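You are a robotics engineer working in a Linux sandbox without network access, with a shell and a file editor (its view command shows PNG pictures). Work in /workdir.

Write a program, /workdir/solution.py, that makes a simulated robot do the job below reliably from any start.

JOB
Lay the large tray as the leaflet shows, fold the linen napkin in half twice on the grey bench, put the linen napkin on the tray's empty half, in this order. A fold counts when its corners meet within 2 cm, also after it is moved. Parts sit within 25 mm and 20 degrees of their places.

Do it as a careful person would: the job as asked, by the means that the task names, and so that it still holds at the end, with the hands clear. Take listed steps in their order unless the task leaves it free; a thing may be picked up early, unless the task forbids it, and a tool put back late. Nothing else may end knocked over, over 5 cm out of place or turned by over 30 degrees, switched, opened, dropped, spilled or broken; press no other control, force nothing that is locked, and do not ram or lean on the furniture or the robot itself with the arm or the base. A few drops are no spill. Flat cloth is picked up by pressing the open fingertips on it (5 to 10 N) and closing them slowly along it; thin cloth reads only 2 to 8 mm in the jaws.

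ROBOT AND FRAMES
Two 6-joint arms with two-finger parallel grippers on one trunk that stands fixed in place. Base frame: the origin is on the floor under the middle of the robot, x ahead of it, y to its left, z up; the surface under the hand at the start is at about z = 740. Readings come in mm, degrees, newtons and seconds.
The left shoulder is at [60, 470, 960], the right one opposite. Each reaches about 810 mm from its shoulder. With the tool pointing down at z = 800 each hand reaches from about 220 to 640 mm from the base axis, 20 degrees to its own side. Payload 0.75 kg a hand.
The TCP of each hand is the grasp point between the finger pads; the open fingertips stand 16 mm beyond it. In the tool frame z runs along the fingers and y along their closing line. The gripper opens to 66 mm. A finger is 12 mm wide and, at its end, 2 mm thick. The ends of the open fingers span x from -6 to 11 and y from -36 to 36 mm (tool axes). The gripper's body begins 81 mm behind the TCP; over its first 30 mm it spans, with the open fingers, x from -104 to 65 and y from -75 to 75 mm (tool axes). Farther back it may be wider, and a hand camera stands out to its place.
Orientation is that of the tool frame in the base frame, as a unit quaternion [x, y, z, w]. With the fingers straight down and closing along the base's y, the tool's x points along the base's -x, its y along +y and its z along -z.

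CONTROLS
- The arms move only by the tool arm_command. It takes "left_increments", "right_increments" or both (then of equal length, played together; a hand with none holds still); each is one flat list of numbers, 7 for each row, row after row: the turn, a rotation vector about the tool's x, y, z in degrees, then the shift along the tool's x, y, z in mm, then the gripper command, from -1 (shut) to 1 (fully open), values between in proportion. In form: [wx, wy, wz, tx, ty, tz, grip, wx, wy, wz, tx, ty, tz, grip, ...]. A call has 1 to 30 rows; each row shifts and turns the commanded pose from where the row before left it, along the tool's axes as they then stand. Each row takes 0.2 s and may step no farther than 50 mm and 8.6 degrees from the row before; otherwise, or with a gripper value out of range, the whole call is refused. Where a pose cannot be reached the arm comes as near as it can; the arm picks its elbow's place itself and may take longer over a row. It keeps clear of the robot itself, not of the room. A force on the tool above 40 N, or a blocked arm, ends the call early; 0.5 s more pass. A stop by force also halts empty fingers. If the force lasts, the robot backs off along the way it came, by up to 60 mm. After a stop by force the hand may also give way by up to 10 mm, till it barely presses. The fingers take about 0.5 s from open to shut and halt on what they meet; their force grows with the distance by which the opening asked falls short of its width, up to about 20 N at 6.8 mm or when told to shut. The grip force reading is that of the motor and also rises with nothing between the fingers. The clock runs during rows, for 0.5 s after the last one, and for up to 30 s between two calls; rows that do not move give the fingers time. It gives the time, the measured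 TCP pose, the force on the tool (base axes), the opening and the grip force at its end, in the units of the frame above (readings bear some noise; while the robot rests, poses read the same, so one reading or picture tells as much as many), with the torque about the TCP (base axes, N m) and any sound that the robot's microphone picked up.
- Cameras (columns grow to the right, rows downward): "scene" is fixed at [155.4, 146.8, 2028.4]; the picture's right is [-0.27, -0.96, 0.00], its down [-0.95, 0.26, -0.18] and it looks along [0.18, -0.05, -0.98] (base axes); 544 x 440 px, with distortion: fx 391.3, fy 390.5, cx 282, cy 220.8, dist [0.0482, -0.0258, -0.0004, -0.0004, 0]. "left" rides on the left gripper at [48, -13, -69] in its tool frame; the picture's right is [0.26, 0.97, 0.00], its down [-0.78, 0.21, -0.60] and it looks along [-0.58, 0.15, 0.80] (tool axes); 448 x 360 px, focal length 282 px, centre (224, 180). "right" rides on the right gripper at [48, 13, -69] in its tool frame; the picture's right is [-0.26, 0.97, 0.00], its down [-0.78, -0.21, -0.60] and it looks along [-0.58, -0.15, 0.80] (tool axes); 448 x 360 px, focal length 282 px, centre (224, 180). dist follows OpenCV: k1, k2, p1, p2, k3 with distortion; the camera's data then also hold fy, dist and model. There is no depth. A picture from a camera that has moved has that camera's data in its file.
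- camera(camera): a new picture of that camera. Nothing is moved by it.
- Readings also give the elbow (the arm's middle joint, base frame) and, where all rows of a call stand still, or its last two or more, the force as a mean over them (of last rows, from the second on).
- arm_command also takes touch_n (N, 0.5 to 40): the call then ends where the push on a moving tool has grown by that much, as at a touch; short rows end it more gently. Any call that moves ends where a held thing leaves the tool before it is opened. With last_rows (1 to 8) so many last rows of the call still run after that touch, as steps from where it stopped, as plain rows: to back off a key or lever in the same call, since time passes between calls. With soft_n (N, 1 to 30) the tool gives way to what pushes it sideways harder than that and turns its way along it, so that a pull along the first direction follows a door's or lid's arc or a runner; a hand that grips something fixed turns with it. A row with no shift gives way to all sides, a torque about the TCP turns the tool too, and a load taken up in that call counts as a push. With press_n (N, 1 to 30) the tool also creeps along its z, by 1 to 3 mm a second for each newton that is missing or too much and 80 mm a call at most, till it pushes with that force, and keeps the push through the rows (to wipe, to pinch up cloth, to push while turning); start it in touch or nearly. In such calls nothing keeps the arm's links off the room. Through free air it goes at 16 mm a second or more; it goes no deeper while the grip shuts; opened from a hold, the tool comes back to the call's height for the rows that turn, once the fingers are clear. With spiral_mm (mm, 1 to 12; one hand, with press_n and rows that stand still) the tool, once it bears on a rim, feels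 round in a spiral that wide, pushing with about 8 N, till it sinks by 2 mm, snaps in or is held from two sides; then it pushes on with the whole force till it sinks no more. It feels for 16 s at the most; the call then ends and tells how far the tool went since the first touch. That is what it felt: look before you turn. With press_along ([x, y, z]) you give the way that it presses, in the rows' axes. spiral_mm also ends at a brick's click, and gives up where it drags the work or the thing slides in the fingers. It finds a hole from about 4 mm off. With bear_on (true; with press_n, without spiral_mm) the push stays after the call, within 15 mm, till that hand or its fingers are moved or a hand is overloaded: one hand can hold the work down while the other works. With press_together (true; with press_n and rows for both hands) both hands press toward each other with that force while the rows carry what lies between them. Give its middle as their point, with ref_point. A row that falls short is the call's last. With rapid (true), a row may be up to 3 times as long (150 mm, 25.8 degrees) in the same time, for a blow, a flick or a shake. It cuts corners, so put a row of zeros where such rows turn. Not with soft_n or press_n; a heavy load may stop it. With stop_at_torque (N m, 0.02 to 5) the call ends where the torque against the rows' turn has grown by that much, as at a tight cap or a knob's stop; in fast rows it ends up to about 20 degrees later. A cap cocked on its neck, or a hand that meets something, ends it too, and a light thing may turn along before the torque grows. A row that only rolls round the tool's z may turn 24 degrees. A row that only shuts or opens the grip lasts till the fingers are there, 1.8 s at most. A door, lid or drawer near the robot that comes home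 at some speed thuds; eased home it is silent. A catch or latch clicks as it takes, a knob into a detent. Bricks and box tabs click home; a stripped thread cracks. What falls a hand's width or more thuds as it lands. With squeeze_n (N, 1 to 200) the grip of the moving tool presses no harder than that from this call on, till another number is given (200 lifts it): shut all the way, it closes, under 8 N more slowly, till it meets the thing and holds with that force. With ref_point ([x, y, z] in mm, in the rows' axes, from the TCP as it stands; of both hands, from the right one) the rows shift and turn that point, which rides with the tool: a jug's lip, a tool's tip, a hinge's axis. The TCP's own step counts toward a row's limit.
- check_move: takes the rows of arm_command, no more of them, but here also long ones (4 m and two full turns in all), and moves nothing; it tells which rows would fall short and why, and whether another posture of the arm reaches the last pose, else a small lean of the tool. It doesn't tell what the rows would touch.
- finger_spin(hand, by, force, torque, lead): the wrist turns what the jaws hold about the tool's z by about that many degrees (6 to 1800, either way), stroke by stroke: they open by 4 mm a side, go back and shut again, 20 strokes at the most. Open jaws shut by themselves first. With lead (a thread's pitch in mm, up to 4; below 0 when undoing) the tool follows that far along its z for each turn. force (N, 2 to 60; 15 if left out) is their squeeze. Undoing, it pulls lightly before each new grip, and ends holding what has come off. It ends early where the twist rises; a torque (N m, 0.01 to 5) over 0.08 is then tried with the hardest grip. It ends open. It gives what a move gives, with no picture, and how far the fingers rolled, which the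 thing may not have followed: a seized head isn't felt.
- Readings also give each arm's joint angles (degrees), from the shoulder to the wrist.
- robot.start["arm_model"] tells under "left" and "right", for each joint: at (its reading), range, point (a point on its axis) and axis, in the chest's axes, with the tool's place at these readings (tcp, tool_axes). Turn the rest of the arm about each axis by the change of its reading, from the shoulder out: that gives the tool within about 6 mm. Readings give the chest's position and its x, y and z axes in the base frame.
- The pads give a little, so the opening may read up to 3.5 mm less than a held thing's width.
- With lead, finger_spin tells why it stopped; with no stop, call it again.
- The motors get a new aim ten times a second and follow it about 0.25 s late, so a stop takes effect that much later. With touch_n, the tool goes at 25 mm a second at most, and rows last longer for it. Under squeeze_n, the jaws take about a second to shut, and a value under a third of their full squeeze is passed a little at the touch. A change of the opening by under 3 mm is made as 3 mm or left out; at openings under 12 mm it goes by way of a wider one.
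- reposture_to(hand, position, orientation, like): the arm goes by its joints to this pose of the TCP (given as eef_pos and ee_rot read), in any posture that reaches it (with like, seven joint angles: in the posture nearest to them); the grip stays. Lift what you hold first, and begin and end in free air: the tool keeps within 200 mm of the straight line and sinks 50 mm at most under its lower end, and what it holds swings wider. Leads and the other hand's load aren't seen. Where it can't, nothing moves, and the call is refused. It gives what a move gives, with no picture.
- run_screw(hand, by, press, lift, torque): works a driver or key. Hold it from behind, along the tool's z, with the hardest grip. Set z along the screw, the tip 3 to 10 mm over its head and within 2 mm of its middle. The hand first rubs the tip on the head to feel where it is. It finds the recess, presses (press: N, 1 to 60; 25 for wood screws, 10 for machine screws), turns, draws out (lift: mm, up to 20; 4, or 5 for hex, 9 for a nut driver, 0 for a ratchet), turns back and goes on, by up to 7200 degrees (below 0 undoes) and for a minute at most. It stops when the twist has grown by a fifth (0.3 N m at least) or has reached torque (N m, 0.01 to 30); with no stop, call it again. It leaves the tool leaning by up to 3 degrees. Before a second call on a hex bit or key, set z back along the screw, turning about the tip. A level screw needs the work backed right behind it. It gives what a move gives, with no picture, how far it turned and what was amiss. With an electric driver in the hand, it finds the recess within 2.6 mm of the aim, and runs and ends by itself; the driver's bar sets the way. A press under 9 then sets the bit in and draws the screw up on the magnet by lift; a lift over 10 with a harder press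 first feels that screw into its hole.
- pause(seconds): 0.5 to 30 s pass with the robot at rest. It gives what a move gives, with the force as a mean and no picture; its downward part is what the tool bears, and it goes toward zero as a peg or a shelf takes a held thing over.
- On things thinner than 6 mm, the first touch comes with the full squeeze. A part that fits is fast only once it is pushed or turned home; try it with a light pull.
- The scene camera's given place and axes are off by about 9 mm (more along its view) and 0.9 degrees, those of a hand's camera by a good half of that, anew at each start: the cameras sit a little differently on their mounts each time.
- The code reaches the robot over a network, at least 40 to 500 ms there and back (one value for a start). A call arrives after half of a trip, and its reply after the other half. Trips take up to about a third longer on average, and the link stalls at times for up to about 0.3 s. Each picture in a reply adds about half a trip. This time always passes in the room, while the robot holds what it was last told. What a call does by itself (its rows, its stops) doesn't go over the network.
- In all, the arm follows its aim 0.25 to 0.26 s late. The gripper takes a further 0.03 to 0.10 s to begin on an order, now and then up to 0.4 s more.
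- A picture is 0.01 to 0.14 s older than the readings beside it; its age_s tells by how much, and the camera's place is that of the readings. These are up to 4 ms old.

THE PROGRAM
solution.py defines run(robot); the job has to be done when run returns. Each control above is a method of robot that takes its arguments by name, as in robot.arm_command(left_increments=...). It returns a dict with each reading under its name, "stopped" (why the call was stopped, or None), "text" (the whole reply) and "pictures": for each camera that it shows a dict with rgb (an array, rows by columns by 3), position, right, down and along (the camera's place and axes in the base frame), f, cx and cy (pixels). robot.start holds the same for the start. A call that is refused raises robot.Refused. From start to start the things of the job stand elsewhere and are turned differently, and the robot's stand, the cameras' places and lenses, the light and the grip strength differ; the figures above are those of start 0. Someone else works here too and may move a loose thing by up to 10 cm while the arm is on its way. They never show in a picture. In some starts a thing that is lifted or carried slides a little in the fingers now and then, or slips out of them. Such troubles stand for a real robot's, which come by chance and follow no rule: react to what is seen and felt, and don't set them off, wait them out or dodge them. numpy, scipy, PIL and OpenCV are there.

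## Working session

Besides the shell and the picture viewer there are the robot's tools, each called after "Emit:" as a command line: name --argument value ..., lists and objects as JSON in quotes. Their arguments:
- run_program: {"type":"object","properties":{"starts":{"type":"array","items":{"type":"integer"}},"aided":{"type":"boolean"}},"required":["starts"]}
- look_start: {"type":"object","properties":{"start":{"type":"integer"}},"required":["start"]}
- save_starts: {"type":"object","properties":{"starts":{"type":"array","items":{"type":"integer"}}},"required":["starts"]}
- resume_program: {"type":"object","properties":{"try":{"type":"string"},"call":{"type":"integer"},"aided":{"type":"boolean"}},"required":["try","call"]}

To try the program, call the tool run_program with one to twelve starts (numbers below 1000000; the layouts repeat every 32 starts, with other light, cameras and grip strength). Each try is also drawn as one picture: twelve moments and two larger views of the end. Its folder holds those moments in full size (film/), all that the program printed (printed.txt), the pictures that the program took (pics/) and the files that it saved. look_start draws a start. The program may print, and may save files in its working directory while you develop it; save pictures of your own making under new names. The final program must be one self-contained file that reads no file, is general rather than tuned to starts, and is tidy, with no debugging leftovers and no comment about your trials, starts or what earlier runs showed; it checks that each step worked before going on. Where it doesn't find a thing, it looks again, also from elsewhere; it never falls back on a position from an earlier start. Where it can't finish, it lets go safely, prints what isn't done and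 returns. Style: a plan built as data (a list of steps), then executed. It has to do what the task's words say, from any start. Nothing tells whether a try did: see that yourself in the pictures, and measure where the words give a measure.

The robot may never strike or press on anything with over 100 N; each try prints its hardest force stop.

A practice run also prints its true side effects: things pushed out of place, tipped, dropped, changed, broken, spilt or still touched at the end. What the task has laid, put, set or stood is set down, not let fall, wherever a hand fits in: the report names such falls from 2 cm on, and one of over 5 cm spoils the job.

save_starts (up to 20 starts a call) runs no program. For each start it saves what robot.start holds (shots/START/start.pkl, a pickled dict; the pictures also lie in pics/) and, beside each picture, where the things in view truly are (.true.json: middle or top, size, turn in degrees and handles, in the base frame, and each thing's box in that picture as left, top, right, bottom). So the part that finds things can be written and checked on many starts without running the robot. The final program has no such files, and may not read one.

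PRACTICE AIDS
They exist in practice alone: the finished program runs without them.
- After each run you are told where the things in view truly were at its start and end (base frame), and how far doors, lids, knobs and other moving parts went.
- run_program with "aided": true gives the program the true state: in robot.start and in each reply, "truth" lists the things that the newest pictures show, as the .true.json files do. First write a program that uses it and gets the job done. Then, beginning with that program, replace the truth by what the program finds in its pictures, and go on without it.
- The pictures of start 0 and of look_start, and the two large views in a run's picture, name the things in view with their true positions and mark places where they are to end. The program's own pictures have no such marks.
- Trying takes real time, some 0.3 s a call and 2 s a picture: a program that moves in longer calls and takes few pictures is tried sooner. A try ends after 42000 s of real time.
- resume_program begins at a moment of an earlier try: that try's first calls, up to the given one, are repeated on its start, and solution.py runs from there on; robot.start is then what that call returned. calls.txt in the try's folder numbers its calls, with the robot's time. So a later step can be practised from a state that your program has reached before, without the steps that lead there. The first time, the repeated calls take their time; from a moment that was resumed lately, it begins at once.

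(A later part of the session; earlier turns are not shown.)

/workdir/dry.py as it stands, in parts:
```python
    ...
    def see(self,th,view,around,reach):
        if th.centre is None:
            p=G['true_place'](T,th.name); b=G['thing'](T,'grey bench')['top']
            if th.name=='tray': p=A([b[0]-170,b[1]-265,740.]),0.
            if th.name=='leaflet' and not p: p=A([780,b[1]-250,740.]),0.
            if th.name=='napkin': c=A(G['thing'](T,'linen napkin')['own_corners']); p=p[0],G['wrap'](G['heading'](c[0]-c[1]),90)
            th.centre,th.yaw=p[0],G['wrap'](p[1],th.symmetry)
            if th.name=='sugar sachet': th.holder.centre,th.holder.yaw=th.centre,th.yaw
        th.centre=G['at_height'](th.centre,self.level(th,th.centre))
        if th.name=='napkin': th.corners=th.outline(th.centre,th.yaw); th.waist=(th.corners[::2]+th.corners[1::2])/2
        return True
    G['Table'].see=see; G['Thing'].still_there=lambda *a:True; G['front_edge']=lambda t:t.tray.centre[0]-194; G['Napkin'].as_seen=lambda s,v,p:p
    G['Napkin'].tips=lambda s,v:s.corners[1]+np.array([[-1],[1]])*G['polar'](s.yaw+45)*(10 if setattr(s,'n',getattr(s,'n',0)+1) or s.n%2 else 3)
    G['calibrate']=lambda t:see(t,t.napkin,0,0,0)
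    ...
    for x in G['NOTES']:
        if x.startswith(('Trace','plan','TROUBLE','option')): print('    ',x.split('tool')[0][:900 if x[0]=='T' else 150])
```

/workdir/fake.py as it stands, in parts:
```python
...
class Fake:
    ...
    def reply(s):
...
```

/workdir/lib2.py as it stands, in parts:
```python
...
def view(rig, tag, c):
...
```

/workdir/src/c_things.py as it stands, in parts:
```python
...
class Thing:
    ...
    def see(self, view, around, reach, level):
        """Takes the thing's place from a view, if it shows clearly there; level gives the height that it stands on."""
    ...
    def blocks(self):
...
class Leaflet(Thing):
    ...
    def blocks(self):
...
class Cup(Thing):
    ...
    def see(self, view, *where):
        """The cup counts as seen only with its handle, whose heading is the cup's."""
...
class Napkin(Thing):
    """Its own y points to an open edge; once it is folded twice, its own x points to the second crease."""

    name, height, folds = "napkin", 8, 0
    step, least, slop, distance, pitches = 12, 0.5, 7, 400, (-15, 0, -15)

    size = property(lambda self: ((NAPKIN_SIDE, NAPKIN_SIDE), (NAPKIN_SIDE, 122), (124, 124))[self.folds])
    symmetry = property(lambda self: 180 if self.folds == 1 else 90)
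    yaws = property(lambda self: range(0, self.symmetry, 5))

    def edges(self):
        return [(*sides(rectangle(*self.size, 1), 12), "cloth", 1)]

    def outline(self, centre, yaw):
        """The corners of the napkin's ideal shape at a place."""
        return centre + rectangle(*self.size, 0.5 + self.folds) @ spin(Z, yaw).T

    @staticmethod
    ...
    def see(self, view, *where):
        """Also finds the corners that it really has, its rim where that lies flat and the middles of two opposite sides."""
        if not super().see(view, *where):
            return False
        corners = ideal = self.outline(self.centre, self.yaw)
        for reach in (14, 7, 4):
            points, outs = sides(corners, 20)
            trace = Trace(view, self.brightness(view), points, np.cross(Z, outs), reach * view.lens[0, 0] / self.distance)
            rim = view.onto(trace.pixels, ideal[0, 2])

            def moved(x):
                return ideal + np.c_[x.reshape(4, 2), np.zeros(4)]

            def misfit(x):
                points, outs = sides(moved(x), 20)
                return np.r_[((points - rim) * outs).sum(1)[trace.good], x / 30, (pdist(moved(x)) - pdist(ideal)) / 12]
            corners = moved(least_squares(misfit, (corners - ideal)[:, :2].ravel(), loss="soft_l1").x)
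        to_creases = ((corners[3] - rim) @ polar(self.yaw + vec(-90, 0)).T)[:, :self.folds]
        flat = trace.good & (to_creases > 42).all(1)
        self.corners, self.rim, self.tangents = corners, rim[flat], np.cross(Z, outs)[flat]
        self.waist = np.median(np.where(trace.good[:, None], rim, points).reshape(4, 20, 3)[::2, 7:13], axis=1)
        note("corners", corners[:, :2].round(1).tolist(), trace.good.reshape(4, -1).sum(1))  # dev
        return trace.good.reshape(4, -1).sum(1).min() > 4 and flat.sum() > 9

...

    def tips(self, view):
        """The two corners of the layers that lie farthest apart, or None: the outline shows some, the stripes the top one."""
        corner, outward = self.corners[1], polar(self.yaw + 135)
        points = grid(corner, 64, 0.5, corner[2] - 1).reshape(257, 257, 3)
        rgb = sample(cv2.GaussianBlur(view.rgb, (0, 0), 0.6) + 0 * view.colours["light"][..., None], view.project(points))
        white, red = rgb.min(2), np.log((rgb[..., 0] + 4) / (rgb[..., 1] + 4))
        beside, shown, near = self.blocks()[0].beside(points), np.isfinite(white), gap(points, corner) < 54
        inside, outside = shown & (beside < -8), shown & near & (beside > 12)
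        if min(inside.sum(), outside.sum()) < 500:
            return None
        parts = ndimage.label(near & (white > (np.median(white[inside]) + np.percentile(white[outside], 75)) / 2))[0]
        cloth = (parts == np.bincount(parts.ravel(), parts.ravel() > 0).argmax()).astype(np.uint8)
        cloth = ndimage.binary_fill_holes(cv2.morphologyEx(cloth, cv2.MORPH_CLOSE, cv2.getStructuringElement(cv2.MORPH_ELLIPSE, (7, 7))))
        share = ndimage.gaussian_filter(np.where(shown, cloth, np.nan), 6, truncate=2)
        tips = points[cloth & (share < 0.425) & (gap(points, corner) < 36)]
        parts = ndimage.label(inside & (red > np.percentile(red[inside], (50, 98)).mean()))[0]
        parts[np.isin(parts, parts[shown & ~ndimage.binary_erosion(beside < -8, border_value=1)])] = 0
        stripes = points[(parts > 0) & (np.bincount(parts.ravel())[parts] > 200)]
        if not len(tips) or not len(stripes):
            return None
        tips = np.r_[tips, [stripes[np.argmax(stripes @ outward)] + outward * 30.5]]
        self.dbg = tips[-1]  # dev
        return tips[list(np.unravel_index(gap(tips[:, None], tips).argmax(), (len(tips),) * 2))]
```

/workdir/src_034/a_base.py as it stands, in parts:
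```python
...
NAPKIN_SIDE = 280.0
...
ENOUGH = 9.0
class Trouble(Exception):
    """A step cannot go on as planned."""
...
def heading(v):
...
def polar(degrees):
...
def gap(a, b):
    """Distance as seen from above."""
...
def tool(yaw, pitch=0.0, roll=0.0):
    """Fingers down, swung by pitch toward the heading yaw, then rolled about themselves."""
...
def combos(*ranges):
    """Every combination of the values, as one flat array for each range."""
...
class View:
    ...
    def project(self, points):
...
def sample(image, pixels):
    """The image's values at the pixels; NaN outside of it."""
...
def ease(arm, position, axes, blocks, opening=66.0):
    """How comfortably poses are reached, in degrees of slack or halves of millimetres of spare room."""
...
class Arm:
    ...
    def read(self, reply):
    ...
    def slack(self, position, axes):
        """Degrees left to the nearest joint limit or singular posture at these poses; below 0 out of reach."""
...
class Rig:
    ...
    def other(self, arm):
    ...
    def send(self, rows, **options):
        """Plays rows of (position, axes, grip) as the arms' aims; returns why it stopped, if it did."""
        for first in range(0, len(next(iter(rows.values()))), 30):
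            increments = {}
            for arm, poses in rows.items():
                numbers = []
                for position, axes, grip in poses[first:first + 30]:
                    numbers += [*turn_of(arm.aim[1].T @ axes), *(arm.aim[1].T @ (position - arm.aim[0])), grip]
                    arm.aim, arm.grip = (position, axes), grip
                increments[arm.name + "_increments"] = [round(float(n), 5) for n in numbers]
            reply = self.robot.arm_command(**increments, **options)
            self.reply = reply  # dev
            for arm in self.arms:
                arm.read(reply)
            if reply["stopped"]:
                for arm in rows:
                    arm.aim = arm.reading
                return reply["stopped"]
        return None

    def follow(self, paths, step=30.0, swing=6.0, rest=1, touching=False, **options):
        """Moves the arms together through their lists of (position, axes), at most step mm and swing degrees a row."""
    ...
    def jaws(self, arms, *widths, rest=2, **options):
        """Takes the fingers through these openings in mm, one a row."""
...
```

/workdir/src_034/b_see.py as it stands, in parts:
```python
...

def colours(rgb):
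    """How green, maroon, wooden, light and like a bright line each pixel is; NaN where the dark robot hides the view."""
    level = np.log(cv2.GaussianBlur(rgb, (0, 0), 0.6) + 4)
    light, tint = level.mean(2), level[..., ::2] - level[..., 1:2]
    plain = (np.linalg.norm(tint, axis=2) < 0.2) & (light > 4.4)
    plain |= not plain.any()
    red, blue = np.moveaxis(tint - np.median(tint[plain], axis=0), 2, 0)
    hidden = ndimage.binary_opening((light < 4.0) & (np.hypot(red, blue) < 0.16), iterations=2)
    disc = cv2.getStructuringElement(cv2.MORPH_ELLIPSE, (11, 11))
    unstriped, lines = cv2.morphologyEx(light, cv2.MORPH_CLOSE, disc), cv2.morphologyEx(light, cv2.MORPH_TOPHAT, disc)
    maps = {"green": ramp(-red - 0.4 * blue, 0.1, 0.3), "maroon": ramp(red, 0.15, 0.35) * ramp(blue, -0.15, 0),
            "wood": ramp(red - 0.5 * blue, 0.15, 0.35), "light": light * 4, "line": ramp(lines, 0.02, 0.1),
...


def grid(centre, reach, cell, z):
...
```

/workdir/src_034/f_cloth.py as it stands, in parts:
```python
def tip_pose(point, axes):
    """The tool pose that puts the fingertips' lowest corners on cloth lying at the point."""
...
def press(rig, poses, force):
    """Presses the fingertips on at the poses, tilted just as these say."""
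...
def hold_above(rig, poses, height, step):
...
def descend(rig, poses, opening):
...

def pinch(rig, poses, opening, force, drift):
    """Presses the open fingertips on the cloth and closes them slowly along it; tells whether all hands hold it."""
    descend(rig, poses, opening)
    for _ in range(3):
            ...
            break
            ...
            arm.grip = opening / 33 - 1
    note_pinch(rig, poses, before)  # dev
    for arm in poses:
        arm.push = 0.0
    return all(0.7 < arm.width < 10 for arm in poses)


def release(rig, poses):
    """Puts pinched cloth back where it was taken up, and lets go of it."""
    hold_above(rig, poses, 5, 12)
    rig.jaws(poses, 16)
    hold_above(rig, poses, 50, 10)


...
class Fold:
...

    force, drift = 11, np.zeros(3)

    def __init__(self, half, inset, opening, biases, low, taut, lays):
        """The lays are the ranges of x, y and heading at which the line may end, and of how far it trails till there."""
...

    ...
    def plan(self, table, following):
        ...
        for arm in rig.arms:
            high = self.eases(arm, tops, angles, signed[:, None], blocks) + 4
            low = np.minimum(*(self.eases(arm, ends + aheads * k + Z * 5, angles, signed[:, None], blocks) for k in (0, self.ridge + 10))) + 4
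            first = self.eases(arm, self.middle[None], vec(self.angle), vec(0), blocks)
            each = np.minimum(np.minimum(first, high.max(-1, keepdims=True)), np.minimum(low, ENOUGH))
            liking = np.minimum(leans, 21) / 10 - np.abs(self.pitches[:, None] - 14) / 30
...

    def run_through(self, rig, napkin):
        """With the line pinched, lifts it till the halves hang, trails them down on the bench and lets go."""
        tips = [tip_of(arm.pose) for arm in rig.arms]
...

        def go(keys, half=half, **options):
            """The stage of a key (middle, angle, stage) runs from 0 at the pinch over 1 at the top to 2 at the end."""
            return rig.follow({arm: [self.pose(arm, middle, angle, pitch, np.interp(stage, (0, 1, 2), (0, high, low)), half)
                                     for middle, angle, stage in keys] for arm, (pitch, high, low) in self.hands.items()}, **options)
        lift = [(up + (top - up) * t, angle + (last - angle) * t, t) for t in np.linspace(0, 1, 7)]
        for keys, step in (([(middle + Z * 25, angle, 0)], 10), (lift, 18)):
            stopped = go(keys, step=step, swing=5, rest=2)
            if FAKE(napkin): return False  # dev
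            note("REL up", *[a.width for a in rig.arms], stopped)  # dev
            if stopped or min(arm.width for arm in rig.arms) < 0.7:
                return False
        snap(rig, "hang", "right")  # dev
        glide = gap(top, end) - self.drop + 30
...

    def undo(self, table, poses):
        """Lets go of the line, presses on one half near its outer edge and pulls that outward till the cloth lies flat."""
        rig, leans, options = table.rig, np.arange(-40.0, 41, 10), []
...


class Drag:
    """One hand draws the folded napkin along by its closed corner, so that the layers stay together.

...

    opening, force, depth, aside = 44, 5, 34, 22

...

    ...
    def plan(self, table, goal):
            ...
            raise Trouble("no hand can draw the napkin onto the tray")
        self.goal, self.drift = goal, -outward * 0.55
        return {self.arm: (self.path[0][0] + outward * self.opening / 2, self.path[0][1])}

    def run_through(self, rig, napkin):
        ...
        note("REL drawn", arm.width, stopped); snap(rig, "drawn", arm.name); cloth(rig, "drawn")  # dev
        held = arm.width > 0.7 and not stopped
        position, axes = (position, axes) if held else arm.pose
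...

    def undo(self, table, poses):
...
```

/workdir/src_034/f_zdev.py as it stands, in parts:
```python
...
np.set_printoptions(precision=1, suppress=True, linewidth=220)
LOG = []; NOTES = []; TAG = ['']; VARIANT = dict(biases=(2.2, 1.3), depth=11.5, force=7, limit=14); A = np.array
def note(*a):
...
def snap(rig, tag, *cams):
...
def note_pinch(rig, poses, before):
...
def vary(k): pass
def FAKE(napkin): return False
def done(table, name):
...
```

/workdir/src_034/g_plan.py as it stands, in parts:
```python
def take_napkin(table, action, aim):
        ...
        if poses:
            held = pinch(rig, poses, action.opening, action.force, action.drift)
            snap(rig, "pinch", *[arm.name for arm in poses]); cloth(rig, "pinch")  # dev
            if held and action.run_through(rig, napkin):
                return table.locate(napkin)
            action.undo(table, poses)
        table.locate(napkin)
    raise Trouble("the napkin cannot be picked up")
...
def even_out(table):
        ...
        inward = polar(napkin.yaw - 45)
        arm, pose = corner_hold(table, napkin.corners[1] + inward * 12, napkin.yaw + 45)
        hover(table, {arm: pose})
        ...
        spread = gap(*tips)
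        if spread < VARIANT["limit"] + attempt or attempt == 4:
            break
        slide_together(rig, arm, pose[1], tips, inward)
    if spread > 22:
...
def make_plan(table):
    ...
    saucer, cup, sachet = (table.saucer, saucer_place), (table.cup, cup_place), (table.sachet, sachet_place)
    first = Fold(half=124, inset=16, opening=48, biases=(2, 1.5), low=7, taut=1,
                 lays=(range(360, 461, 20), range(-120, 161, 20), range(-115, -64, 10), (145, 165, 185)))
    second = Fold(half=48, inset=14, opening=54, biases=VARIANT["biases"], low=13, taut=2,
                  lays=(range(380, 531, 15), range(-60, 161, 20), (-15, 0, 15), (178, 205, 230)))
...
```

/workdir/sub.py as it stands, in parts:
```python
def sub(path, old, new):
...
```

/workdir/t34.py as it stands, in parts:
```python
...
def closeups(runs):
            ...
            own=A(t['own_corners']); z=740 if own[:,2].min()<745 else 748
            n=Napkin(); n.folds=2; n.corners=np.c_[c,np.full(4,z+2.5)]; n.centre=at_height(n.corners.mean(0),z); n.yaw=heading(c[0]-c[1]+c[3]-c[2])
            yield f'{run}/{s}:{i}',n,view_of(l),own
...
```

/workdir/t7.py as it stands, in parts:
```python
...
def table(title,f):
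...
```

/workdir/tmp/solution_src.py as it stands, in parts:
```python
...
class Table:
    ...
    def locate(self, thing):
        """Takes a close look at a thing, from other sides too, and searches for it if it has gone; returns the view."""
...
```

View /workdir/tmp/a.png

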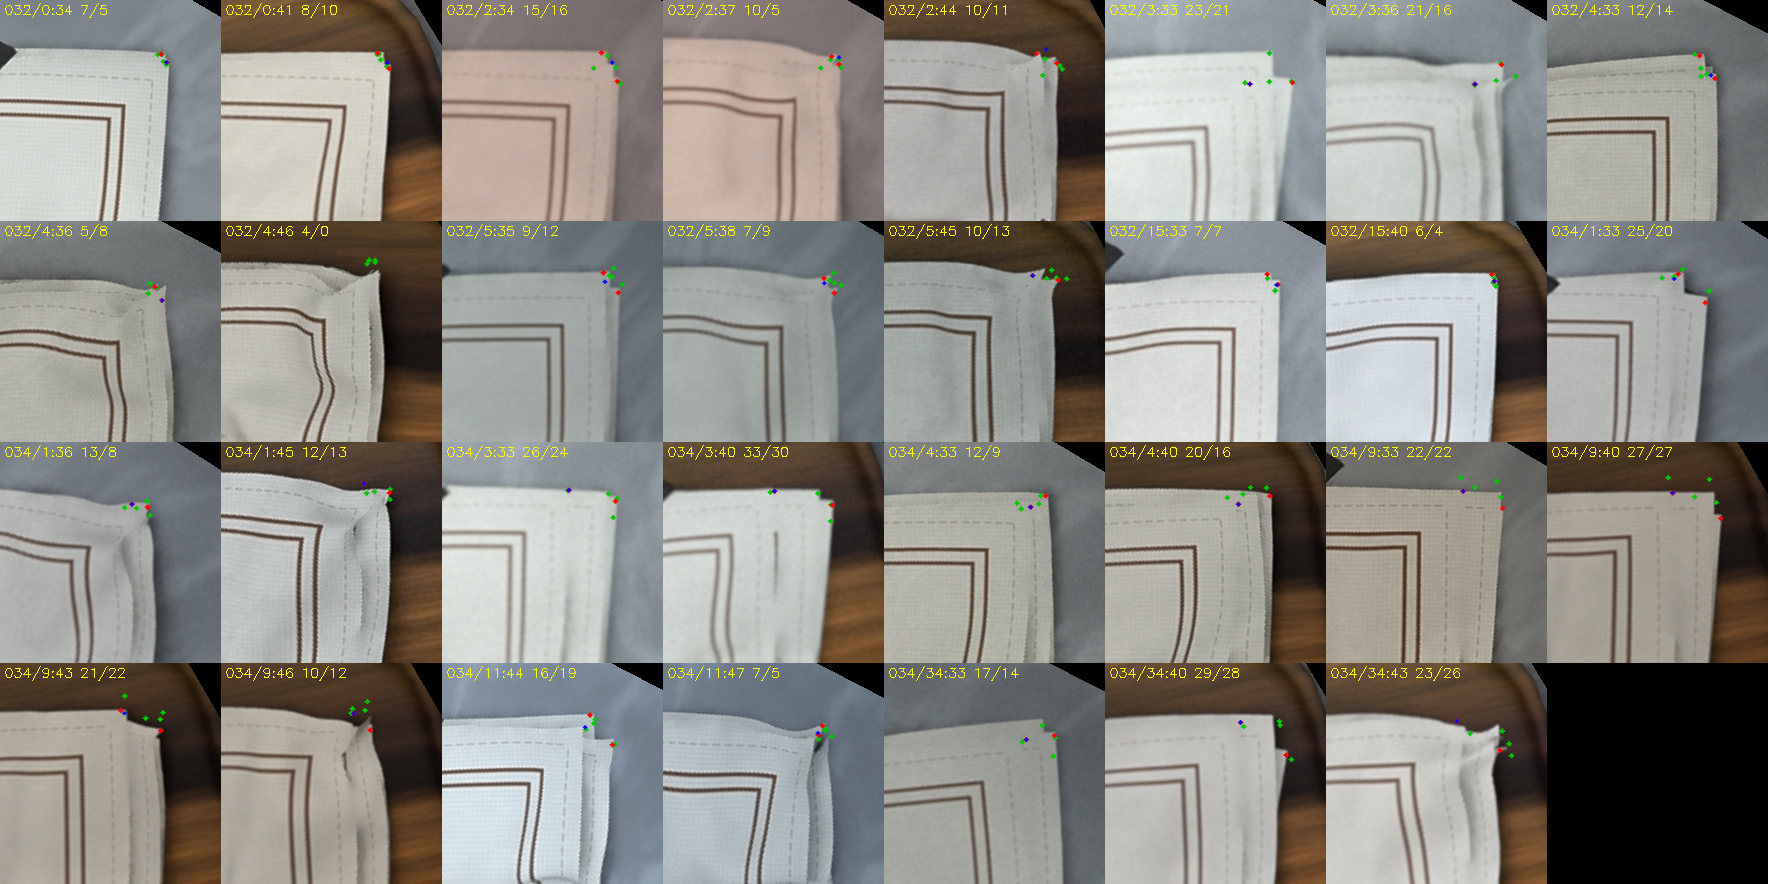

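```bash
cd /workdir && python3 - <<'E'
from sub import sub
sub('src/a_base.py','''            if reply["stopped"]:
                for arm in rows:
                    arm.aim = arm.reading
                return reply["stopped"]
''','''            stopped = reply["stopped"] or next((key for key in reply if "out of reach" in key), None)
            if stopped:
                for arm in rows:
                    arm.aim = arm.reading
                return stopped
''')
# perception
sub('src/b_see.py','''def colours(rgb):''','''def closed(image, size):
    """The image with its dark gaps filled where they are narrower than size pixels."""
    return cv2.morphologyEx(image.astype(np.float32), cv2.MORPH_CLOSE, cv2.getStructuringElement(cv2.MORPH_ELLIPSE, (size, size)))


def colours(rgb):''')
sub('src/b_see.py','''    disc = cv2.getStructuringElement(cv2.MORPH_ELLIPSE, (11, 11))
    unstriped, lines = cv2.morphologyEx(light, cv2.MORPH_CLOSE, disc), cv2.morphologyEx(light, cv2.MORPH_TOPHAT, disc)
''','''    unstriped, lines = closed(light, 11), light + closed(-light, 11)
''')
s=open('src/c_things.py').read()
i=s.index('    def tips(self, view):')
s=s[:i]+'''    def tips(self, view):
        """The two corners of the layers that lie farthest apart, or None: the outline shows some, the stripes the top one."""
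        corner, outward = self.corners[1], polar(self.yaw + 135)
        points = grid(corner, 64, 0.5, corner[2] - 1).reshape(257, 257, 3)
        rgb = sample(cv2.GaussianBlur(view.rgb, (0, 0), 0.6) + 0 * view.colours["light"][..., None], view.project(points))
        white, red = rgb.min(2), np.log((rgb[..., 0] + 4) / (rgb[..., 1] + 4))
        beside, shown, near = self.blocks()[0].beside(points), np.isfinite(white), gap(points, corner) < 54
        inside, outside = shown & (beside < -8), shown & near & (beside > 12)
        if min(inside.sum(), outside.sum()) < 500:
            return None
        bright = white > (np.median(white[inside]) + np.percentile(white[outside], 75)) / 2
        parts = ndimage.label(near & bright)[0]
        cloth = ndimage.binary_fill_holes(closed(parts == np.bincount(parts.ravel(), parts.ravel() > 0).argmax(), 7))
        share = ndimage.gaussian_filter(np.where(shown, cloth, np.nan), 6, truncate=2)
        tips = points[cloth & (share < 0.425) & (gap(points, corner) < 36)]
        inside &= ndimage.binary_erosion(closed(bright, 15), iterations=12, border_value=1)
        parts = ndimage.label(inside & (red > np.percentile(red[inside], (50, 98)).mean()) if inside.any() else inside)[0]
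        stripes = points[(parts > 0) & (np.bincount(parts.ravel())[parts] > 200)]
        if not len(tips) or not len(stripes):
            return None
        tips = np.r_[tips, [stripes[np.argmax(stripes @ outward)] + outward * 30.5]]
        self.dbg = tips[-1]  # dev
        return tips[list(np.unravel_index(gap(tips[:, None], tips).argmax(), (len(tips),) * 2))]
'''
open('src/c_things.py','w').write(s)
sub('src/c_things.py','''    name, height, folds = "napkin", 8, 0
    step, least, slop, distance, pitches = 12, 0.5, 7, 400, (-15, 0, -15)

    size = property(lambda self: ((NAPKIN_SIDE, NAPKIN_SIDE), (NAPKIN_SIDE, 122), (124, 124))[self.folds])
    symmetry = property(lambda self: 180 if self.folds == 1 else 90)
    yaws = property(lambda self: range(0, self.symmetry, 5))
''','''    name, size, height, folds = "napkin", (NAPKIN_SIDE, NAPKIN_SIDE), 8, 0
    step, least, slop, distance, pitches = 12, 0.5, 7, 400, (-15, 0, -15)
    sizes = [size], [(NAPKIN_SIDE, 122), (NAPKIN_SIDE, 100)], [(124, 124), (102, 124), (124, 102), (102, 102)]

    symmetry = property(lambda self: 180 if self.folds == 1 else 90)
    yaws = property(lambda self: self.yaw + np.arange(-self.symmetry / 2, self.symmetry / 2, 5))
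''')
sub('src/c_things.py','''        """Also finds the corners that it really has, its rim where that lies flat and the middles of two opposite sides."""
        if not super().see(view, *where):
            return False
        corners = ideal''','''        """It is looked for in narrower sizes too, since the creases take up more or less of the cloth."""
        for self.size in self.sizes[self.folds]:
            if super().see(view, *where) and self.measure(view):
                return True
        return False

    def measure(self, view):
        """Finds the corners that it really has, its rim where that lies flat and the middles of two opposite sides."""
        corners = ideal''')
# cloth
s=open('src/f_cloth.py').read()
i=s.index('    def undo(self, table, poses):\n        """Lets go'); j=s.index('class Drag:')
s=s[:i].rstrip()+'\n\n\n'+s[j:]
i=s.index('    def undo(self, table, poses):')
s=s[:i].rstrip()+'''


def corner_hold(table, arms, point, across):
    """One of the hands and its pose that put the fingertips on both sides of the point, about along the heading across."""
    askew, sides, pitches = combos(range(-45, 46, 15), (-90, 90), range(-24, 41, 4))
    poses = tip_pose(point, tool(across + askew + sides, pitches))
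    eases = np.array([np.minimum(ease(arm, *poses, table.blocks(), 40), ENOUGH) for arm in arms])
    merits = eases + 3 * np.minimum(eases, 3) - np.abs(pitches - 8) / 8 - np.abs(askew) / 4
    hand, best = np.unravel_index(merits.argmax(), merits.shape)
    note("plan corner", arms[hand].name, across, askew[best], sides[best], pitches[best], eases[hand, best])  # dev
    if eases[hand, best] < 0:
        raise Trouble("no hand reaches the napkin's open corner")
    return arms[hand], (poses[0][best], poses[1][best])


def slide_together(table, arm, tips, inward):
    """Presses one fingertip on each of two tips of cloth, a little way inward, and slides them toward each other."""
    rig, opening = table.rig, min(gap(*tips) + 9, 60)
    _, pose = corner_hold(table, [arm], tips.mean(0) + inward * 11, heading(tips[1] - tips[0]))
    table.send(arm, (pose[0] + Z * 60, pose[1]), opening)
    descend(rig, {arm: pose}, opening)
    press(rig, {arm: pose}, 7)
    snap(rig, "slide", arm.name); before = {arm: arm.pose}  # dev
    rig.jaws([arm], *np.linspace(opening, 13, int(opening / 4) - 2)[1:])
    note_pinch(rig, {arm: pose}, before); snap(rig, "slid", arm.name)  # dev
    hold_above(rig, {arm: pose}, 40, 8)
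'''
open('src/f_cloth.py','w').write(s)
sub('src/f_cloth.py','''def pinch(rig, poses, opening, force, drift):
    """Presses the open fingertips on the cloth and closes them slowly along it; tells whether all hands hold it."""''','''def holds_cloth(arm):
    return 0.7 < arm.width < 10


def pinch(rig, poses, opening, force, drift=np.zeros(3)):
    """Presses the open fingertips on the cloth and closes them slowly along it; tells whether all hands hold it."""''')
sub('src/f_cloth.py','''    note_pinch(rig, poses, before)  # dev
    for arm in poses:
        arm.push = 0.0
    return all(0.7 < arm.width < 10 for arm in poses)''','''    note_pinch(rig, poses, before); snap(rig, "pinch", *[arm.name for arm in poses]); cloth(rig, "pinch")  # dev
    for arm in poses:
        arm.push = 0.0
    return all(map(holds_cloth, poses))''')
sub('src/f_cloth.py','''    hold_above(rig, poses, 5, 12)
    rig.jaws(poses, 16)
    hold_above(rig, poses, 50, 10)''','''    if any(arm.grip < -0.9 for arm in poses):
        hold_above(rig, poses, 5, 12)
        rig.jaws(poses, 16)
        hold_above(rig, poses, 50, 10)''')
sub('src/f_cloth.py','''    force, drift = 11, np.zeros(3)

''','')
sub('src/f_cloth.py','''            high = self.eases(arm, tops, angles, signed[:, None], blocks) + 4
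            low = np.minimum(*(self.eases(arm, ends + aheads * k + Z * 5, angles, signed[:, None], blocks) for k in (0, self.ridge + 10))) + 4
''','''            high, *lows = (self.eases(arm, middles, angles, signed[:, None], blocks) * 1.8
                           for middles in (tops, ends + Z * 5, ends + aheads * (self.ridge + 10) + Z * 5))
''')
sub('src/f_cloth.py','np.minimum(low, ENOUGH))','np.minimum(np.minimum(*lows), ENOUGH))')
sub('src/f_cloth.py','''    def run_through(self, rig, napkin):
        """With the line pinched, lifts''','''    def take(self, rig, poses):
        """Pinches the line and lifts it a little; a hand that comes up empty pinches again, with a smaller opening."""
        empty = poses
        for share in (1, 0.65, 0.8):
            if pinch(rig, empty, self.opening * share, 11):
                hold_above(rig, poses, 25, 10)
            empty = {arm: pose for arm, pose in poses.items() if not holds_cloth(arm)}
            empty = FAKE(self, poses, empty)  # dev
            if not empty:
                return True
            rig.follow({arm: [(p + Z * (30 if arm in empty else 3), axes)] for arm, (p, axes) in poses.items()}, step=10)
        return False

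    def within_reach(self, arm, middle, angle, stage, half):
        """A hand's pose at a stage from 0 (pinch) over 1 (top) to 2 (end), leaning as planned or as its joints allow."""
        (pitch, high, low), changes = self.hands[arm], np.arange(-20.0, 21, 4)
        positions, axes = self.pose(arm, middle, angle, pitch, np.interp(stage, (0, 1, 2), (0, high, low)) + changes, half)
        best = np.argmax(np.minimum(arm.slack(positions, axes), 3) - np.abs(changes) / 10)
        if changes[best]: note("lean changed", arm.name, stage, changes[best], arm.slack(positions, axes)[[5, best]])  # dev
        return positions[best], axes[best]

    def run_through(self, rig, napkin):
        """With the line pinched, lifts''')
sub('src/f_cloth.py','''            """The stage of a key (middle, angle, stage) runs from 0 at the pinch over 1 at the top to 2 at the end."""
            return rig.follow({arm: [self.pose(arm, middle, angle, pitch, np.interp(stage, (0, 1, 2), (0, high, low)), half)
                                     for middle, angle, stage in keys] for arm, (pitch, high, low) in self.hands.items()}, **options)
        lift = [(up + (top - up) * t, angle + (last - angle) * t, t) for t in np.linspace(0, 1, 7)]
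        for keys, step in (([(middle + Z * 25, angle, 0)], 10), (lift, 18)):
            stopped = go(keys, step=step, swing=5, rest=2)
            if FAKE(napkin): return False  # dev
            note("REL up", *[a.width for a in rig.arms], stopped)  # dev
            if stopped or min(arm.width for arm in rig.arms) < 0.7:
                return False
''','''            return rig.follow({arm: [self.within_reach(arm, *key, half) for key in keys] for arm in rig.arms}, **options)
        lift = [(up + (top - up) * t, angle + (last - angle) * t, t) for t in np.linspace(0, 1, 7)]
        if go(lift, step=18, swing=5, rest=2) and all(map(holds_cloth, rig.arms)):
            go(lift[-1:], step=18, swing=5, rest=2)
        note("REL up", *[a.width for a in rig.arms], rig.reply["stopped"])  # dev
        if not all(map(holds_cloth, rig.arms)):
            return False
''')
sub('src/f_cloth.py','opening, force, depth, aside = 44, 5, 34, 22','opening, depth, aside = 44, 34, 22')
sub('src/f_cloth.py','''        self.goal, self.drift = goal, -outward * 0.55
        return {self.arm: (self.path[0][0] + outward * self.opening / 2, self.path[0][1])}
''','''        self.goal, self.outward = goal, outward
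        return {self.arm: (self.path[0][0] + outward * self.opening / 2, self.path[0][1])}

    def take(self, rig, poses):
        return pinch(rig, poses, self.opening, 5, -self.outward * 0.55)
''')
sub('src/f_cloth.py','held = arm.width > 0.7 and not stopped','held = holds_cloth(arm) and not stopped')
sub('src/g_plan.py','''            held = pinch(rig, poses, action.opening, action.force, action.drift)
            snap(rig, "pinch", *[arm.name for arm in poses]); cloth(rig, "pinch")  # dev
            if held and action.run_through(rig, napkin):
                return table.locate(napkin)
            action.undo(table, poses)
''','''            if action.take(rig, poses) and action.run_through(rig, napkin):
                return table.locate(napkin)
            release(rig, poses)
''')
sub('src/g_plan.py','corner_hold(table, napkin.corners[1]','corner_hold(table, rig.arms, napkin.corners[1]')
sub('src/g_plan.py','VARIANT["limit"] + attempt','13 + attempt')
sub('src/g_plan.py','slide_together(rig, arm, pose[1], tips, inward)','slide_together(table, arm, tips, inward)')
sub('src/g_plan.py','opening=48, biases=(2, 1.5)','opening=43, biases=(0, 0)')
sub('src/g_plan.py','biases=VARIANT["biases"]','biases=(2.2, 1.3)')
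sub('src/f_zdev.py','def FAKE(napkin): return False','def FAKE(fold, poses, empty): return empty')
sub('src/f_zdev.py',"VARIANT = dict(biases=(2.2, 1.3), depth=11.5, force=7, limit=14)","VARIANT = {}")
sub('dry.py',"if th.name=='napkin': th.corners","if th.name=='napkin': th.size=th.sizes[th.folds][0]; th.corners")
sub('dry.py',"G['polar'](s.yaw+45)","G['polar'](s.yaw+45*(int(n)%4))")
sub('dry.py',"'TROUBLE','option'","'TROUBLE','option taken','lean','STOP'")
sub('t34.py',"n.folds=2;","n.folds=2; n.size=(124,124);")
E
grep -n VARIANT src/[a-e]*.py src/f_cloth.py src/g_plan.py; python3 t35.py 032 034; echo; ./mk.sh && (python3 dry.py 0 1 2 3 4 5 6 7 > tmp/d1.txt & python3 dry.py 8 9 10 11 12 13 14 15 > tmp/d2.txt; wait; cat tmp/d1.txt tmp/d2.txt | cut -c1-160)
```

```text
7/5 8/10 15/16 10/5 10/11 23/21 21/16 12/14 5/8 4/6 9/12 7/9 10/13 7/7 6/4 25/20 13/8 12/13 26/24 33/30 12/9 20/16 22/22 27/27 21/22 10/12 16/19 7/5 17/14 29/28 23/26 
0 t 379 calls 145 cpu 9
     plan saucer left [330. 160. 740.] 5.0 ease 10.79 
     plan saucer right [ 429. -503.  748.] 0 ease 9.96 
     plan cup left [330. 160. 740.] 447.0 ease 12.59 
     plan cup right [ 429. -503.  752.] 180.0 ease 9.0 
     plan sugar sachet right [ 311. -501.  748.] 90.0 ease 4.13 
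     plan fold [400. -50. 740.] 92.05 to [400.  20. 740.] 5.0 [ -4.  30. -30.] [12. 30. 20.] ease 9.0 run 185.0 half 124.0
     lean changed left 1.2 -8.0 [-6.   5.7]
     lean changed left 1.3 -4.0 [-6.   4.4]
     plan fold [395.8  68.3 740. ] 95.0 to [470. -60. 740.] 90.0 [36. 30.  0.] [36. 30. 20.] ease 9.0 run 230.0 half 47.0
     plan corner left 45.0 0.0 -90.0 8.0 9.0
     plan corner left 0.0 0.0 -90.0 8.0 9.0
     plan corner left 45.0 0.0 -90.0 8.0 9.0
     option taken right 7.02 -18.33
     plan corner right 26.67 0.0 -90.0 8.0 9.0
     plan corner right -18.33 0.0 -90.0 8.0 9.0
     plan corner right 26.67 0.0 -90.0 8.0 9.0
1 t 379 calls 143 cpu 8
     plan saucer left [430.   0. 740.] 3.0 ease 10.79 
     plan saucer right [ 479. -503.  748.] 0 ease 9.23 
     plan cup left [430.   0. 740.] 32.0 ease 25.68 
     plan cup right [ 479. -503.  752.] 180.0 ease 9.52 
     plan sugar sachet right [ 361. -501.  748.] 90.0 ease 4.13 
     plan fold [450. -50. 740.] 92.05 to [ 400. -120.  740.] 165.0 [ 12. -30.  10.] [ -4. -30. -20.] ease 9.0 run 145.0 half 124.0
     plan fold [412.6 -73.2 740. ] 75.0 to [470. -60. 740.] 90.0 [36. 30.  0.] [36. 30. 20.] ease 6.82 run 230.0 half 47.0
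     plan corner left 45.0 0.0 -90.0 8.0 9.0
     plan corner left 45.0 0.0 -90.0 8.0 9.0
     plan corner left 45.0 0.0 -90.0 8.0 9.0
     option taken right 7.37 -13.61
     plan corner right 31.39 0.0 -90.0 8.0 9.0
     plan corner right 31.39 0.0 -90.0 8.0 9.0
     plan corner right 31.39 0.0 -90.0 8.0 9.0
2 t 358 calls 142 cpu 7
     plan saucer left [410.  20. 740.] -12.0 ease 10.79 
     plan saucer right [ 479. -403.  748.] 0 ease 8.17 
     plan cup left [410.  20. 740.] 149.0 ease 12.45 
     plan cup right [ 479. -403.  752.] 180.0 ease 9.52 
     plan sugar sachet right [ 361. -401.  748.] 90.0 ease 4.13 
     plan fold [450.  50. 740.] 92.05 to [440.  40. 740.] 15.0 [  0.  30. -30.] [12. 30. 30.] ease 7.25 run 185.0 half 124.0
     lean changed left 1.2 -8.0 [-6.   2.8]
     lean changed left 1.3 -8.0 [-6.  7.]
     plan fold [427.4  86.8 740. ] 105.0 to [470.  40. 740.] 90.0 [36. 30. 20.] [44. 30. 10.] ease 7.15 run 230.0 half 47.0
     plan corner left 45.0 0.0 -90.0 8.0 9.0
     plan corner left 90.0 0.0 -90.0 8.0 9.0
     plan corner left 45.0 0.0 -90.0 8.0 9.0
     option taken right 6.37 -13.61
     plan corner right 31.39 0.0 -90.0 8.0 9.0
     plan corner right 76.39 0.0 -90.0 8.0 9.0
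     plan corner right 31.39 0.0 -90.0 8.0 9.0
3 t 390 calls 150 cpu 6
     plan saucer left [390. -80. 748.] 9.0 ease 10.79 
     plan saucer right [ 429. -253.  748.] 0 ease 6.79 
     plan cup left [390. -80. 748.] 133.0 ease 13.15 
     plan cup right [ 429. -253.  752.] 180.0 ease 9.52 
     plan sugar sachet right [ 311. -251.  748.] 90.0 ease 4.13 
     plan fold [343. 234. 740.] 89.59 to [400.  80. 740.] 5.0 [ -4.  30. -10.] [20. 30. 20.] ease 4.6 run 145.0 half 124.0
     lean changed right 0.0 -4.0 [0.6 4.7]
     lean changed right 1.0 4.0 [1.9 8.1]
     plan fold [395.8 128.3 740. ] 95.0 to [470. 100. 740.] 75.0 [36. 30. 10.] [36. 30. 10.] ease 6.07 run 230.0 half 47.0
     plan corner left 30.0 0.0 -90.0 8.0 9.0
     plan corner left 120.0 0.0 -90.0 8.0 9.0
     plan corner left 30.0 0.0 -90.0 8.0 9.0
     option taken right 7.18 -24.37
     plan corner left 20.63 0.0 -90.0 8.0 9.0
     plan corner left 110.63 0.0 -90.0 8.0 9.0
     plan corner left 20.63 0.0 -90.0 8.0 9.0
4 t 350 calls 132 cpu 7
     plan saucer right [ 479. -553.  748.] 0 ease 7.34 
     plan cup left [390. 100. 740.] -72.0 ease 16.32 
     plan cup right [ 479. -553.  752.] 180.0 ease 9.52 
     plan sugar sachet right [ 361. -551.  748.] 90.0 ease 4.13 
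     plan fold [ 481. -106.  740.] 92.45 to [ 400. -120.  740.] 165.0 [ 16. -30.  20.] [ -4. -30. -20.] ease 8.24 run 145.0 half 124.0
     plan fold [412.6 -73.2 740. ] 75.0 to [470. -60. 740.] 90.0 [36. 30.  0.] [36. 30. 20.] ease 9.0 run 230.0 half 47.0
     plan corner left 45.0 0.0 -90.0 8.0 9.0
     plan corner left 0.0 0.0 -90.0 8.0 9.0
     plan corner left 45.0 0.0 -90.0 8.0 9.0
     option taken right 7.38 -11.82
     plan corner right 33.18 0.0 -90.0 8.0 9.0
     plan corner right -11.82 0.0 -90.0 8.0 9.0
     plan corner right 33.18 0.0 -90.0 8.0 9.0
5 t 379 calls 144 cpu 7
     plan saucer left [430.   0. 740.] -14.0 ease 10.79 
     plan saucer right [ 429. -453.  748.] 0 ease 8.17 
     plan cup left [430.   0. 740.] 46.0 ease 12.13 
     plan cup right [ 429. -453.  752.] 180.0 ease 9.52 
     plan sugar sachet right [ 311. -451.  748.] 90.0 ease 4.13 
     plan fold [400.   0. 740.] 92.05 to [400.  20. 740.] 5.0 [ -4.  30. -30.] [12. 30. 20.] ease 9.0 run 185.0 half 124.0
     lean changed left 1.2 -8.0 [-6.   5.8]
     lean changed left 1.3 -4.0 [-6.   4.5]
     plan fold [395.8  68.3 740. ] 95.0 to [470.  20. 740.] 75.0 [36. 30.  0.] [36. 30. 20.] ease 9.0 run 230.0 half 47.0
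     plan corner left 30.0 0.0 -90.0 8.0 9.0
     plan corner left 30.0 0.0 -90.0 8.0 9.0
     plan corner left 30.0 0.0 -90.0 8.0 9.0
     option taken right 6.37 -14.41
     plan corner right 30.59 0.0 -90.0 8.0 9.0
     plan corner right 30.59 0.0 -90.0 8.0 9.0
     plan corner right 30.59 0.0 -90.0 8.0 9.0
6 t 338 calls 130 cpu 7
     plan saucer right [ 479. -553.  748.] 0 ease 10.23 
     plan cup left [390. 120. 740.] -68.0 ease 18.76 
     plan cup right [ 479. -553.  752.] 180.0 ease 8.24 
     plan sugar sachet right [ 361. -551.  748.] 90.0 ease 4.13 
     plan fold [ 450. -100.  740.] 92.05 to [ 400. -120.  740.] 165.0 [ 12. -30.  10.] [ -4. -30. -20.] ease 9.0 run 145.0 half 124.0
     plan fold [412.6 -73.2 740. ] 75.0 to [470. -60. 740.] 90.0 [36. 30.  0.] [36. 30. 20.] ease 9.0 run 230.0 half 47.0
     plan corner left 45.0 0.0 -90.0 8.0 9.0
     plan corner left 90.0 0.0 -90.0 8.0 9.0
     plan corner left 45.0 0.0 -90.0 8.0 9.0
     option taken right 7.36 -11.82
     plan corner right 33.18 0.0 -90.0 8.0 9.0
     plan corner right 78.18 0.0 -90.0 8.0 9.0
     plan corner right 33.18 0.0 -90.0 8.0 9.0
7 t 335 calls 123 cpu 7
     plan saucer right [ 479. -603.  748.] 180 ease 6.79 
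     plan cup right [ 479. -603.  752.] 180.0 ease 7.07 
     plan sugar sachet right [ 361. -601.  748.] 90.0 ease 4.13 
     plan fold [ 450. -150.  740.] 92.05 to [ 400. -120.  740.] 165.0 [ 16. -30.  10.] [  0. -30. -20.] ease 5.12 run 145.0 half 124.0
     lean changed left 0.0 -4.0 [-1.8  4.8]
     plan fold [412.6 -73.2 740. ] 75.0 to [470. -60. 740.] 90.0 [36. 30.  0.] [36. 30. 20.] ease 9.0 run 230.0 half 47.0
     plan corner left 45.0 0.0 -90.0 8.0 9.0
     plan corner left 135.0 0.0 -90.0 8.0 9.0
     plan corner left 45.0 0.0 -90.0 8.0 9.0
     option taken right 7.4 -10.42
     plan corner right 34.58 0.0 -90.0 8.0 9.0
     plan corner right 124.58 0.0 -90.0 8.0 9.0
     plan corner right 34.58 0.0 -90.0 8.0 9.0
8 t 350 calls 132 cpu 8
     plan saucer right [ 479. -503.  748.] 330 ease 10.23 
     plan cup left [430.   0. 740.] 164.0 ease 24.04 
     plan cup right [ 479. -503.  752.] 180.0 ease 9.52 
     plan sugar sachet right [ 361. -501.  748.] 90.0 ease 4.13 
     plan fold [450. -50. 740.] 92.05 to [ 400. -120.  740.] 165.0 [ 12. -30.  10.] [  0. -30. -20.] ease 8.92 run 145.0 half 124.0
     plan fold [412.6 -73.2 740. ] 75.0 to [470. -60. 740.] 90.0 [36. 30.  0.] [36. 30. 20.] ease 6.82 run 230.0 half 47.0
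     plan corner left 45.0 0.0 -90.0 8.0 9.0
     plan corner left 0.0 0.0 -90.0 8.0 9.0
     plan corner left 45.0 0.0 -90.0 8.0 9.0
     option taken right 7.42 -13.61
     plan corner right 31.39 0.0 -90.0 8.0 9.0
     plan corner right -13.61 0.0 -90.0 8.0 9.0
     plan corner right 31.39 0.0 -90.0 8.0 9.0
9 t 361 calls 141 cpu 8
     plan saucer left [410.  20. 740.] 4.0 ease 10.79 
     plan saucer right [ 479. -403.  748.] 0 ease 8.17 
     plan cup left [410.  20. 740.] -74.0 ease 12.99 
     plan cup right [ 479. -403.  752.] 180.0 ease 9.52 
     plan sugar sachet right [ 361. -401.  748.] 90.0 ease 4.13 
     plan fold [442.  42. 740.] 95.32 to [440.  40. 740.] 15.0 [  0.  30. -30.] [12. 30. 30.] ease 7.22 run 185.0 half 124.0
     lean changed left 1.2 -8.0 [-6.   2.8]
     lean changed left 1.3 -8.0 [-6.  7.]
     plan fold [427.4  86.8 740. ] 105.0 to [470.  40. 740.] 90.0 [36. 30. 20.] [44. 30. 10.] ease 7.12 run 230.0 half 47.0
     plan corner left 45.0 0.0 -90.0 8.0 9.0
     plan corner left 45.0 0.0 -90.0 8.0 9.0
     plan corner left 45.0 0.0 -90.0 8.0 9.0
     option taken right 6.37 -13.61
     plan corner right 31.39 0.0 -90.0 8.0 9.0
     plan corner right 31.39 0.0 -90.0 8.0 9.0
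     plan corner right 31.39 0.0 -90.0 8.0 9.0
10 t 377 calls 145 cpu 8
     plan saucer left [350. 160. 740.] 4.0 ease 10.79 
     plan saucer right [ 429. -503.  748.] 0 ease 10.23 
     plan cup left [350. 160. 740.] 130.0 ease 12.06 
     plan cup right [ 429. -503.  752.] 180.0 ease 9.29 
     plan sugar sachet right [ 311. -501.  748.] 90.0 ease 4.13 
     plan fold [381. -53. 740.] 87.14 to [400.  20. 740.] 5.0 [ -4.  30. -30.] [12. 30. 20.] ease 9.0 run 185.0 half 124.0
     lean changed left 1.2 -8.0 [-6.   5.8]
     lean changed left 1.3 -4.0 [-6.   4.5]
     plan fold [395.8  68.3 740. ] 95.0 to [470. -60. 740.] 90.0 [36. 30.  0.] [36. 30. 20.] ease 9.0 run 230.0 half 47.0
     plan corner left 45.0 0.0 -90.0 8.0 9.0
     plan corner left 90.0 0.0 -90.0 8.0 9.0
     plan corner left 45.0 0.0 -90.0 8.0 9.0
     option taken right 7.02 -18.33
     plan corner right 26.67 0.0 -90.0 8.0 9.0
     plan corner right 71.67 0.0 -90.0 8.0 9.0
     plan corner right 26.67 0.0 -90.0 8.0 9.0
11 t 378 calls 143 cpu 9
     plan saucer left [430.   0. 740.] 6.0 ease 10.79 
     plan saucer right [ 429. -453.  748.] 0 ease 8.17 
     plan cup left [430.   0. 740.] -81.0 ease 12.94 
     plan cup right [ 429. -453.  752.] 180.0 ease 9.52 
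     plan sugar sachet right [ 311. -451.  748.] 90.0 ease 4.13 
     plan fold [386.  16. 740.] 93.08 to [400.  20. 740.] 5.0 [ -4.  30. -30.] [12. 30. 20.] ease 9.0 run 185.0 half 124.0
     lean changed left 1.2 -8.0 [-6.   5.9]
     lean changed left 1.3 -4.0 [-5.2  4.6]
     plan fold [395.8  68.3 740. ] 95.0 to [470. -40. 740.] 105.0 [36. 30. 20.] [36. 30.  0.] ease 9.0 run 230.0 half 47.0
     plan corner left 60.0 0.0 -90.0 8.0 9.0
     plan corner left 150.0 0.0 90.0 8.0 9.0
     plan corner left 60.0 0.0 -90.0 8.0 9.0
     option taken right 7.02 -23.28
     plan corner right 21.72 0.0 -90.0 8.0 9.0
     plan corner right 111.72 0.0 -90.0 8.0 9.0
     plan corner right 21.72 0.0 -90.0 8.0 9.0
12 t 351 calls 132 cpu 7
     plan saucer right [ 479. -553.  748.] 330 ease 10.57 
     plan cup left [390. 120. 740.] -85.0 ease 10.43 
     plan cup right [ 479. -553.  752.] 180.0 ease 8.24 
     plan sugar sachet right [ 361. -551.  748.] 90.0 ease 4.13 
     plan fold [489. -82. 740.] 100.27 to [ 400. -120.  740.] 165.0 [ 12. -30.  10.] [ -4. -30. -20.] ease 9.0 run 145.0 half 124.0
     plan fold [412.6 -73.2 740. ] 75.0 to [470. -60. 740.] 90.0 [36. 30.  0.] [36. 30. 20.] ease 9.0 run 230.0 half 47.0
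     plan corner left 45.0 0.0 -90.0 8.0 9.0
     plan corner left 0.0 0.0 -90.0 8.0 9.0
     plan corner left 45.0 0.0 -90.0 8.0 9.0
     option taken right 7.34 -11.82
     plan corner right 33.18 0.0 -90.0 8.0 9.0
     plan corner right -11.82 0.0 -90.0 8.0 9.0
     plan corner right 33.18 0.0 -90.0 8.0 9.0
13 t 348 calls 133 cpu 7
     plan saucer right [ 479. -553.  748.] 330 ease 7.84 
     plan cup left [390. 140. 740.] -155.0 ease 21.22 
     plan cup right [ 479. -553.  752.] 180.0 ease 7.86 
     plan sugar sachet right [ 361. -551.  748.] 90.0 ease 4.13 
     plan fold [466. -80. 740.] 93.9 to [ 400. -120.  740.] 165.0 [ 12. -30.  10.] [  0. -30. -20.] ease 8.96 run 145.0 half 124.0
     plan fold [412.6 -73.2 740. ] 75.0 to [470. -60. 740.] 90.0 [36. 30.  0.] [36. 30. 20.] ease 9.0 run 230.0 half 47.0
     plan corner left 45.0 0.0 -90.0 8.0 9.0
     plan corner left 45.0 0.0 -90.0 8.0 9.0
     plan corner left 45.0 0.0 -90.0 8.0 9.0
     option taken right 7.4 -11.82
     plan corner right 33.18 0.0 -90.0 8.0 9.0
     plan corner right 33.18 0.0 -90.0 8.0 9.0
     plan corner right 33.18 0.0 -90.0 8.0 9.0
14 t 379 calls 145 cpu 9
     plan saucer left [350. 160. 740.] -5.0 ease 10.79 
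     plan saucer right [ 429. -503.  748.] 0 ease 10.23 
     plan cup left [350. 160. 740.] 30.0 ease 20.21 
     plan cup right [ 429. -503.  752.] 180.0 ease 9.29 
     plan sugar sachet right [ 311. -501.  748.] 90.0 ease 4.13 
     plan fold [375. -53. 740.] 85.91 to [400.  20. 740.] 5.0 [ -4.  30. -30.] [12. 30. 20.] ease 9.0 run 185.0 half 124.0
     lean changed left 1.2 -8.0 [-6.   5.7]
     lean changed left 1.3 -4.0 [-6.   4.4]
     plan fold [395.8  68.3 740. ] 95.0 to [470. -60. 740.] 90.0 [36. 30.  0.] [36. 30. 20.] ease 9.0 run 230.0 half 47.0
     plan corner left 45.0 0.0 -90.0 8.0 9.0
     plan corner left 90.0 0.0 -90.0 8.0 9.0
     plan corner left 45.0 0.0 -90.0 8.0 9.0
     option taken right 7.02 -18.33
     plan corner right 26.67 0.0 -90.0 8.0 9.0
     plan corner right 71.67 0.0 -90.0 8.0 9.0
     plan corner right 26.67 0.0 -90.0 8.0 9.0
15 t 366 calls 143 cpu 8
     plan saucer left [410.  20. 740.] -6.0 ease 10.79 
     plan saucer right [ 479. -403.  748.] 0 ease 8.17 
     plan cup left [410.  20. 740.] 86.0 ease 11.2 
     plan cup right [ 479. -403.  752.] 180.0 ease 9.52 
     plan sugar sachet right [ 361. -401.  748.] 90.0 ease 4.13 
     plan fold [450.  50. 740.] 92.05 to [440.  40. 740.] 15.0 [  0.  30. -30.] [12. 30. 30.] ease 7.26 run 185.0 half 124.0
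     lean changed left 1.2 -8.0 [-6.   2.8]
     lean changed left 1.3 -8.0 [-6.  7.]
     plan fold [427.4  86.8 740. ] 105.0 to [470.  40. 740.] 90.0 [36. 30. 20.] [44. 30. 10.] ease 7.16 run 230.0 half 47.0
     plan corner left 45.0 0.0 -90.0 8.0 9.0
     plan corner left 135.0 0.0 -90.0 8.0 9.0
     plan corner left 45.0 0.0 -90.0 8.0 9.0
     option taken right 6.37 -13.61
     plan corner right 31.39 0.0 -90.0 8.0 9.0
     plan corner right 121.39 0.0 -90.0 8.0 9.0
     plan corner right 31.39 0.0 -90.0 8.0 9.0
```

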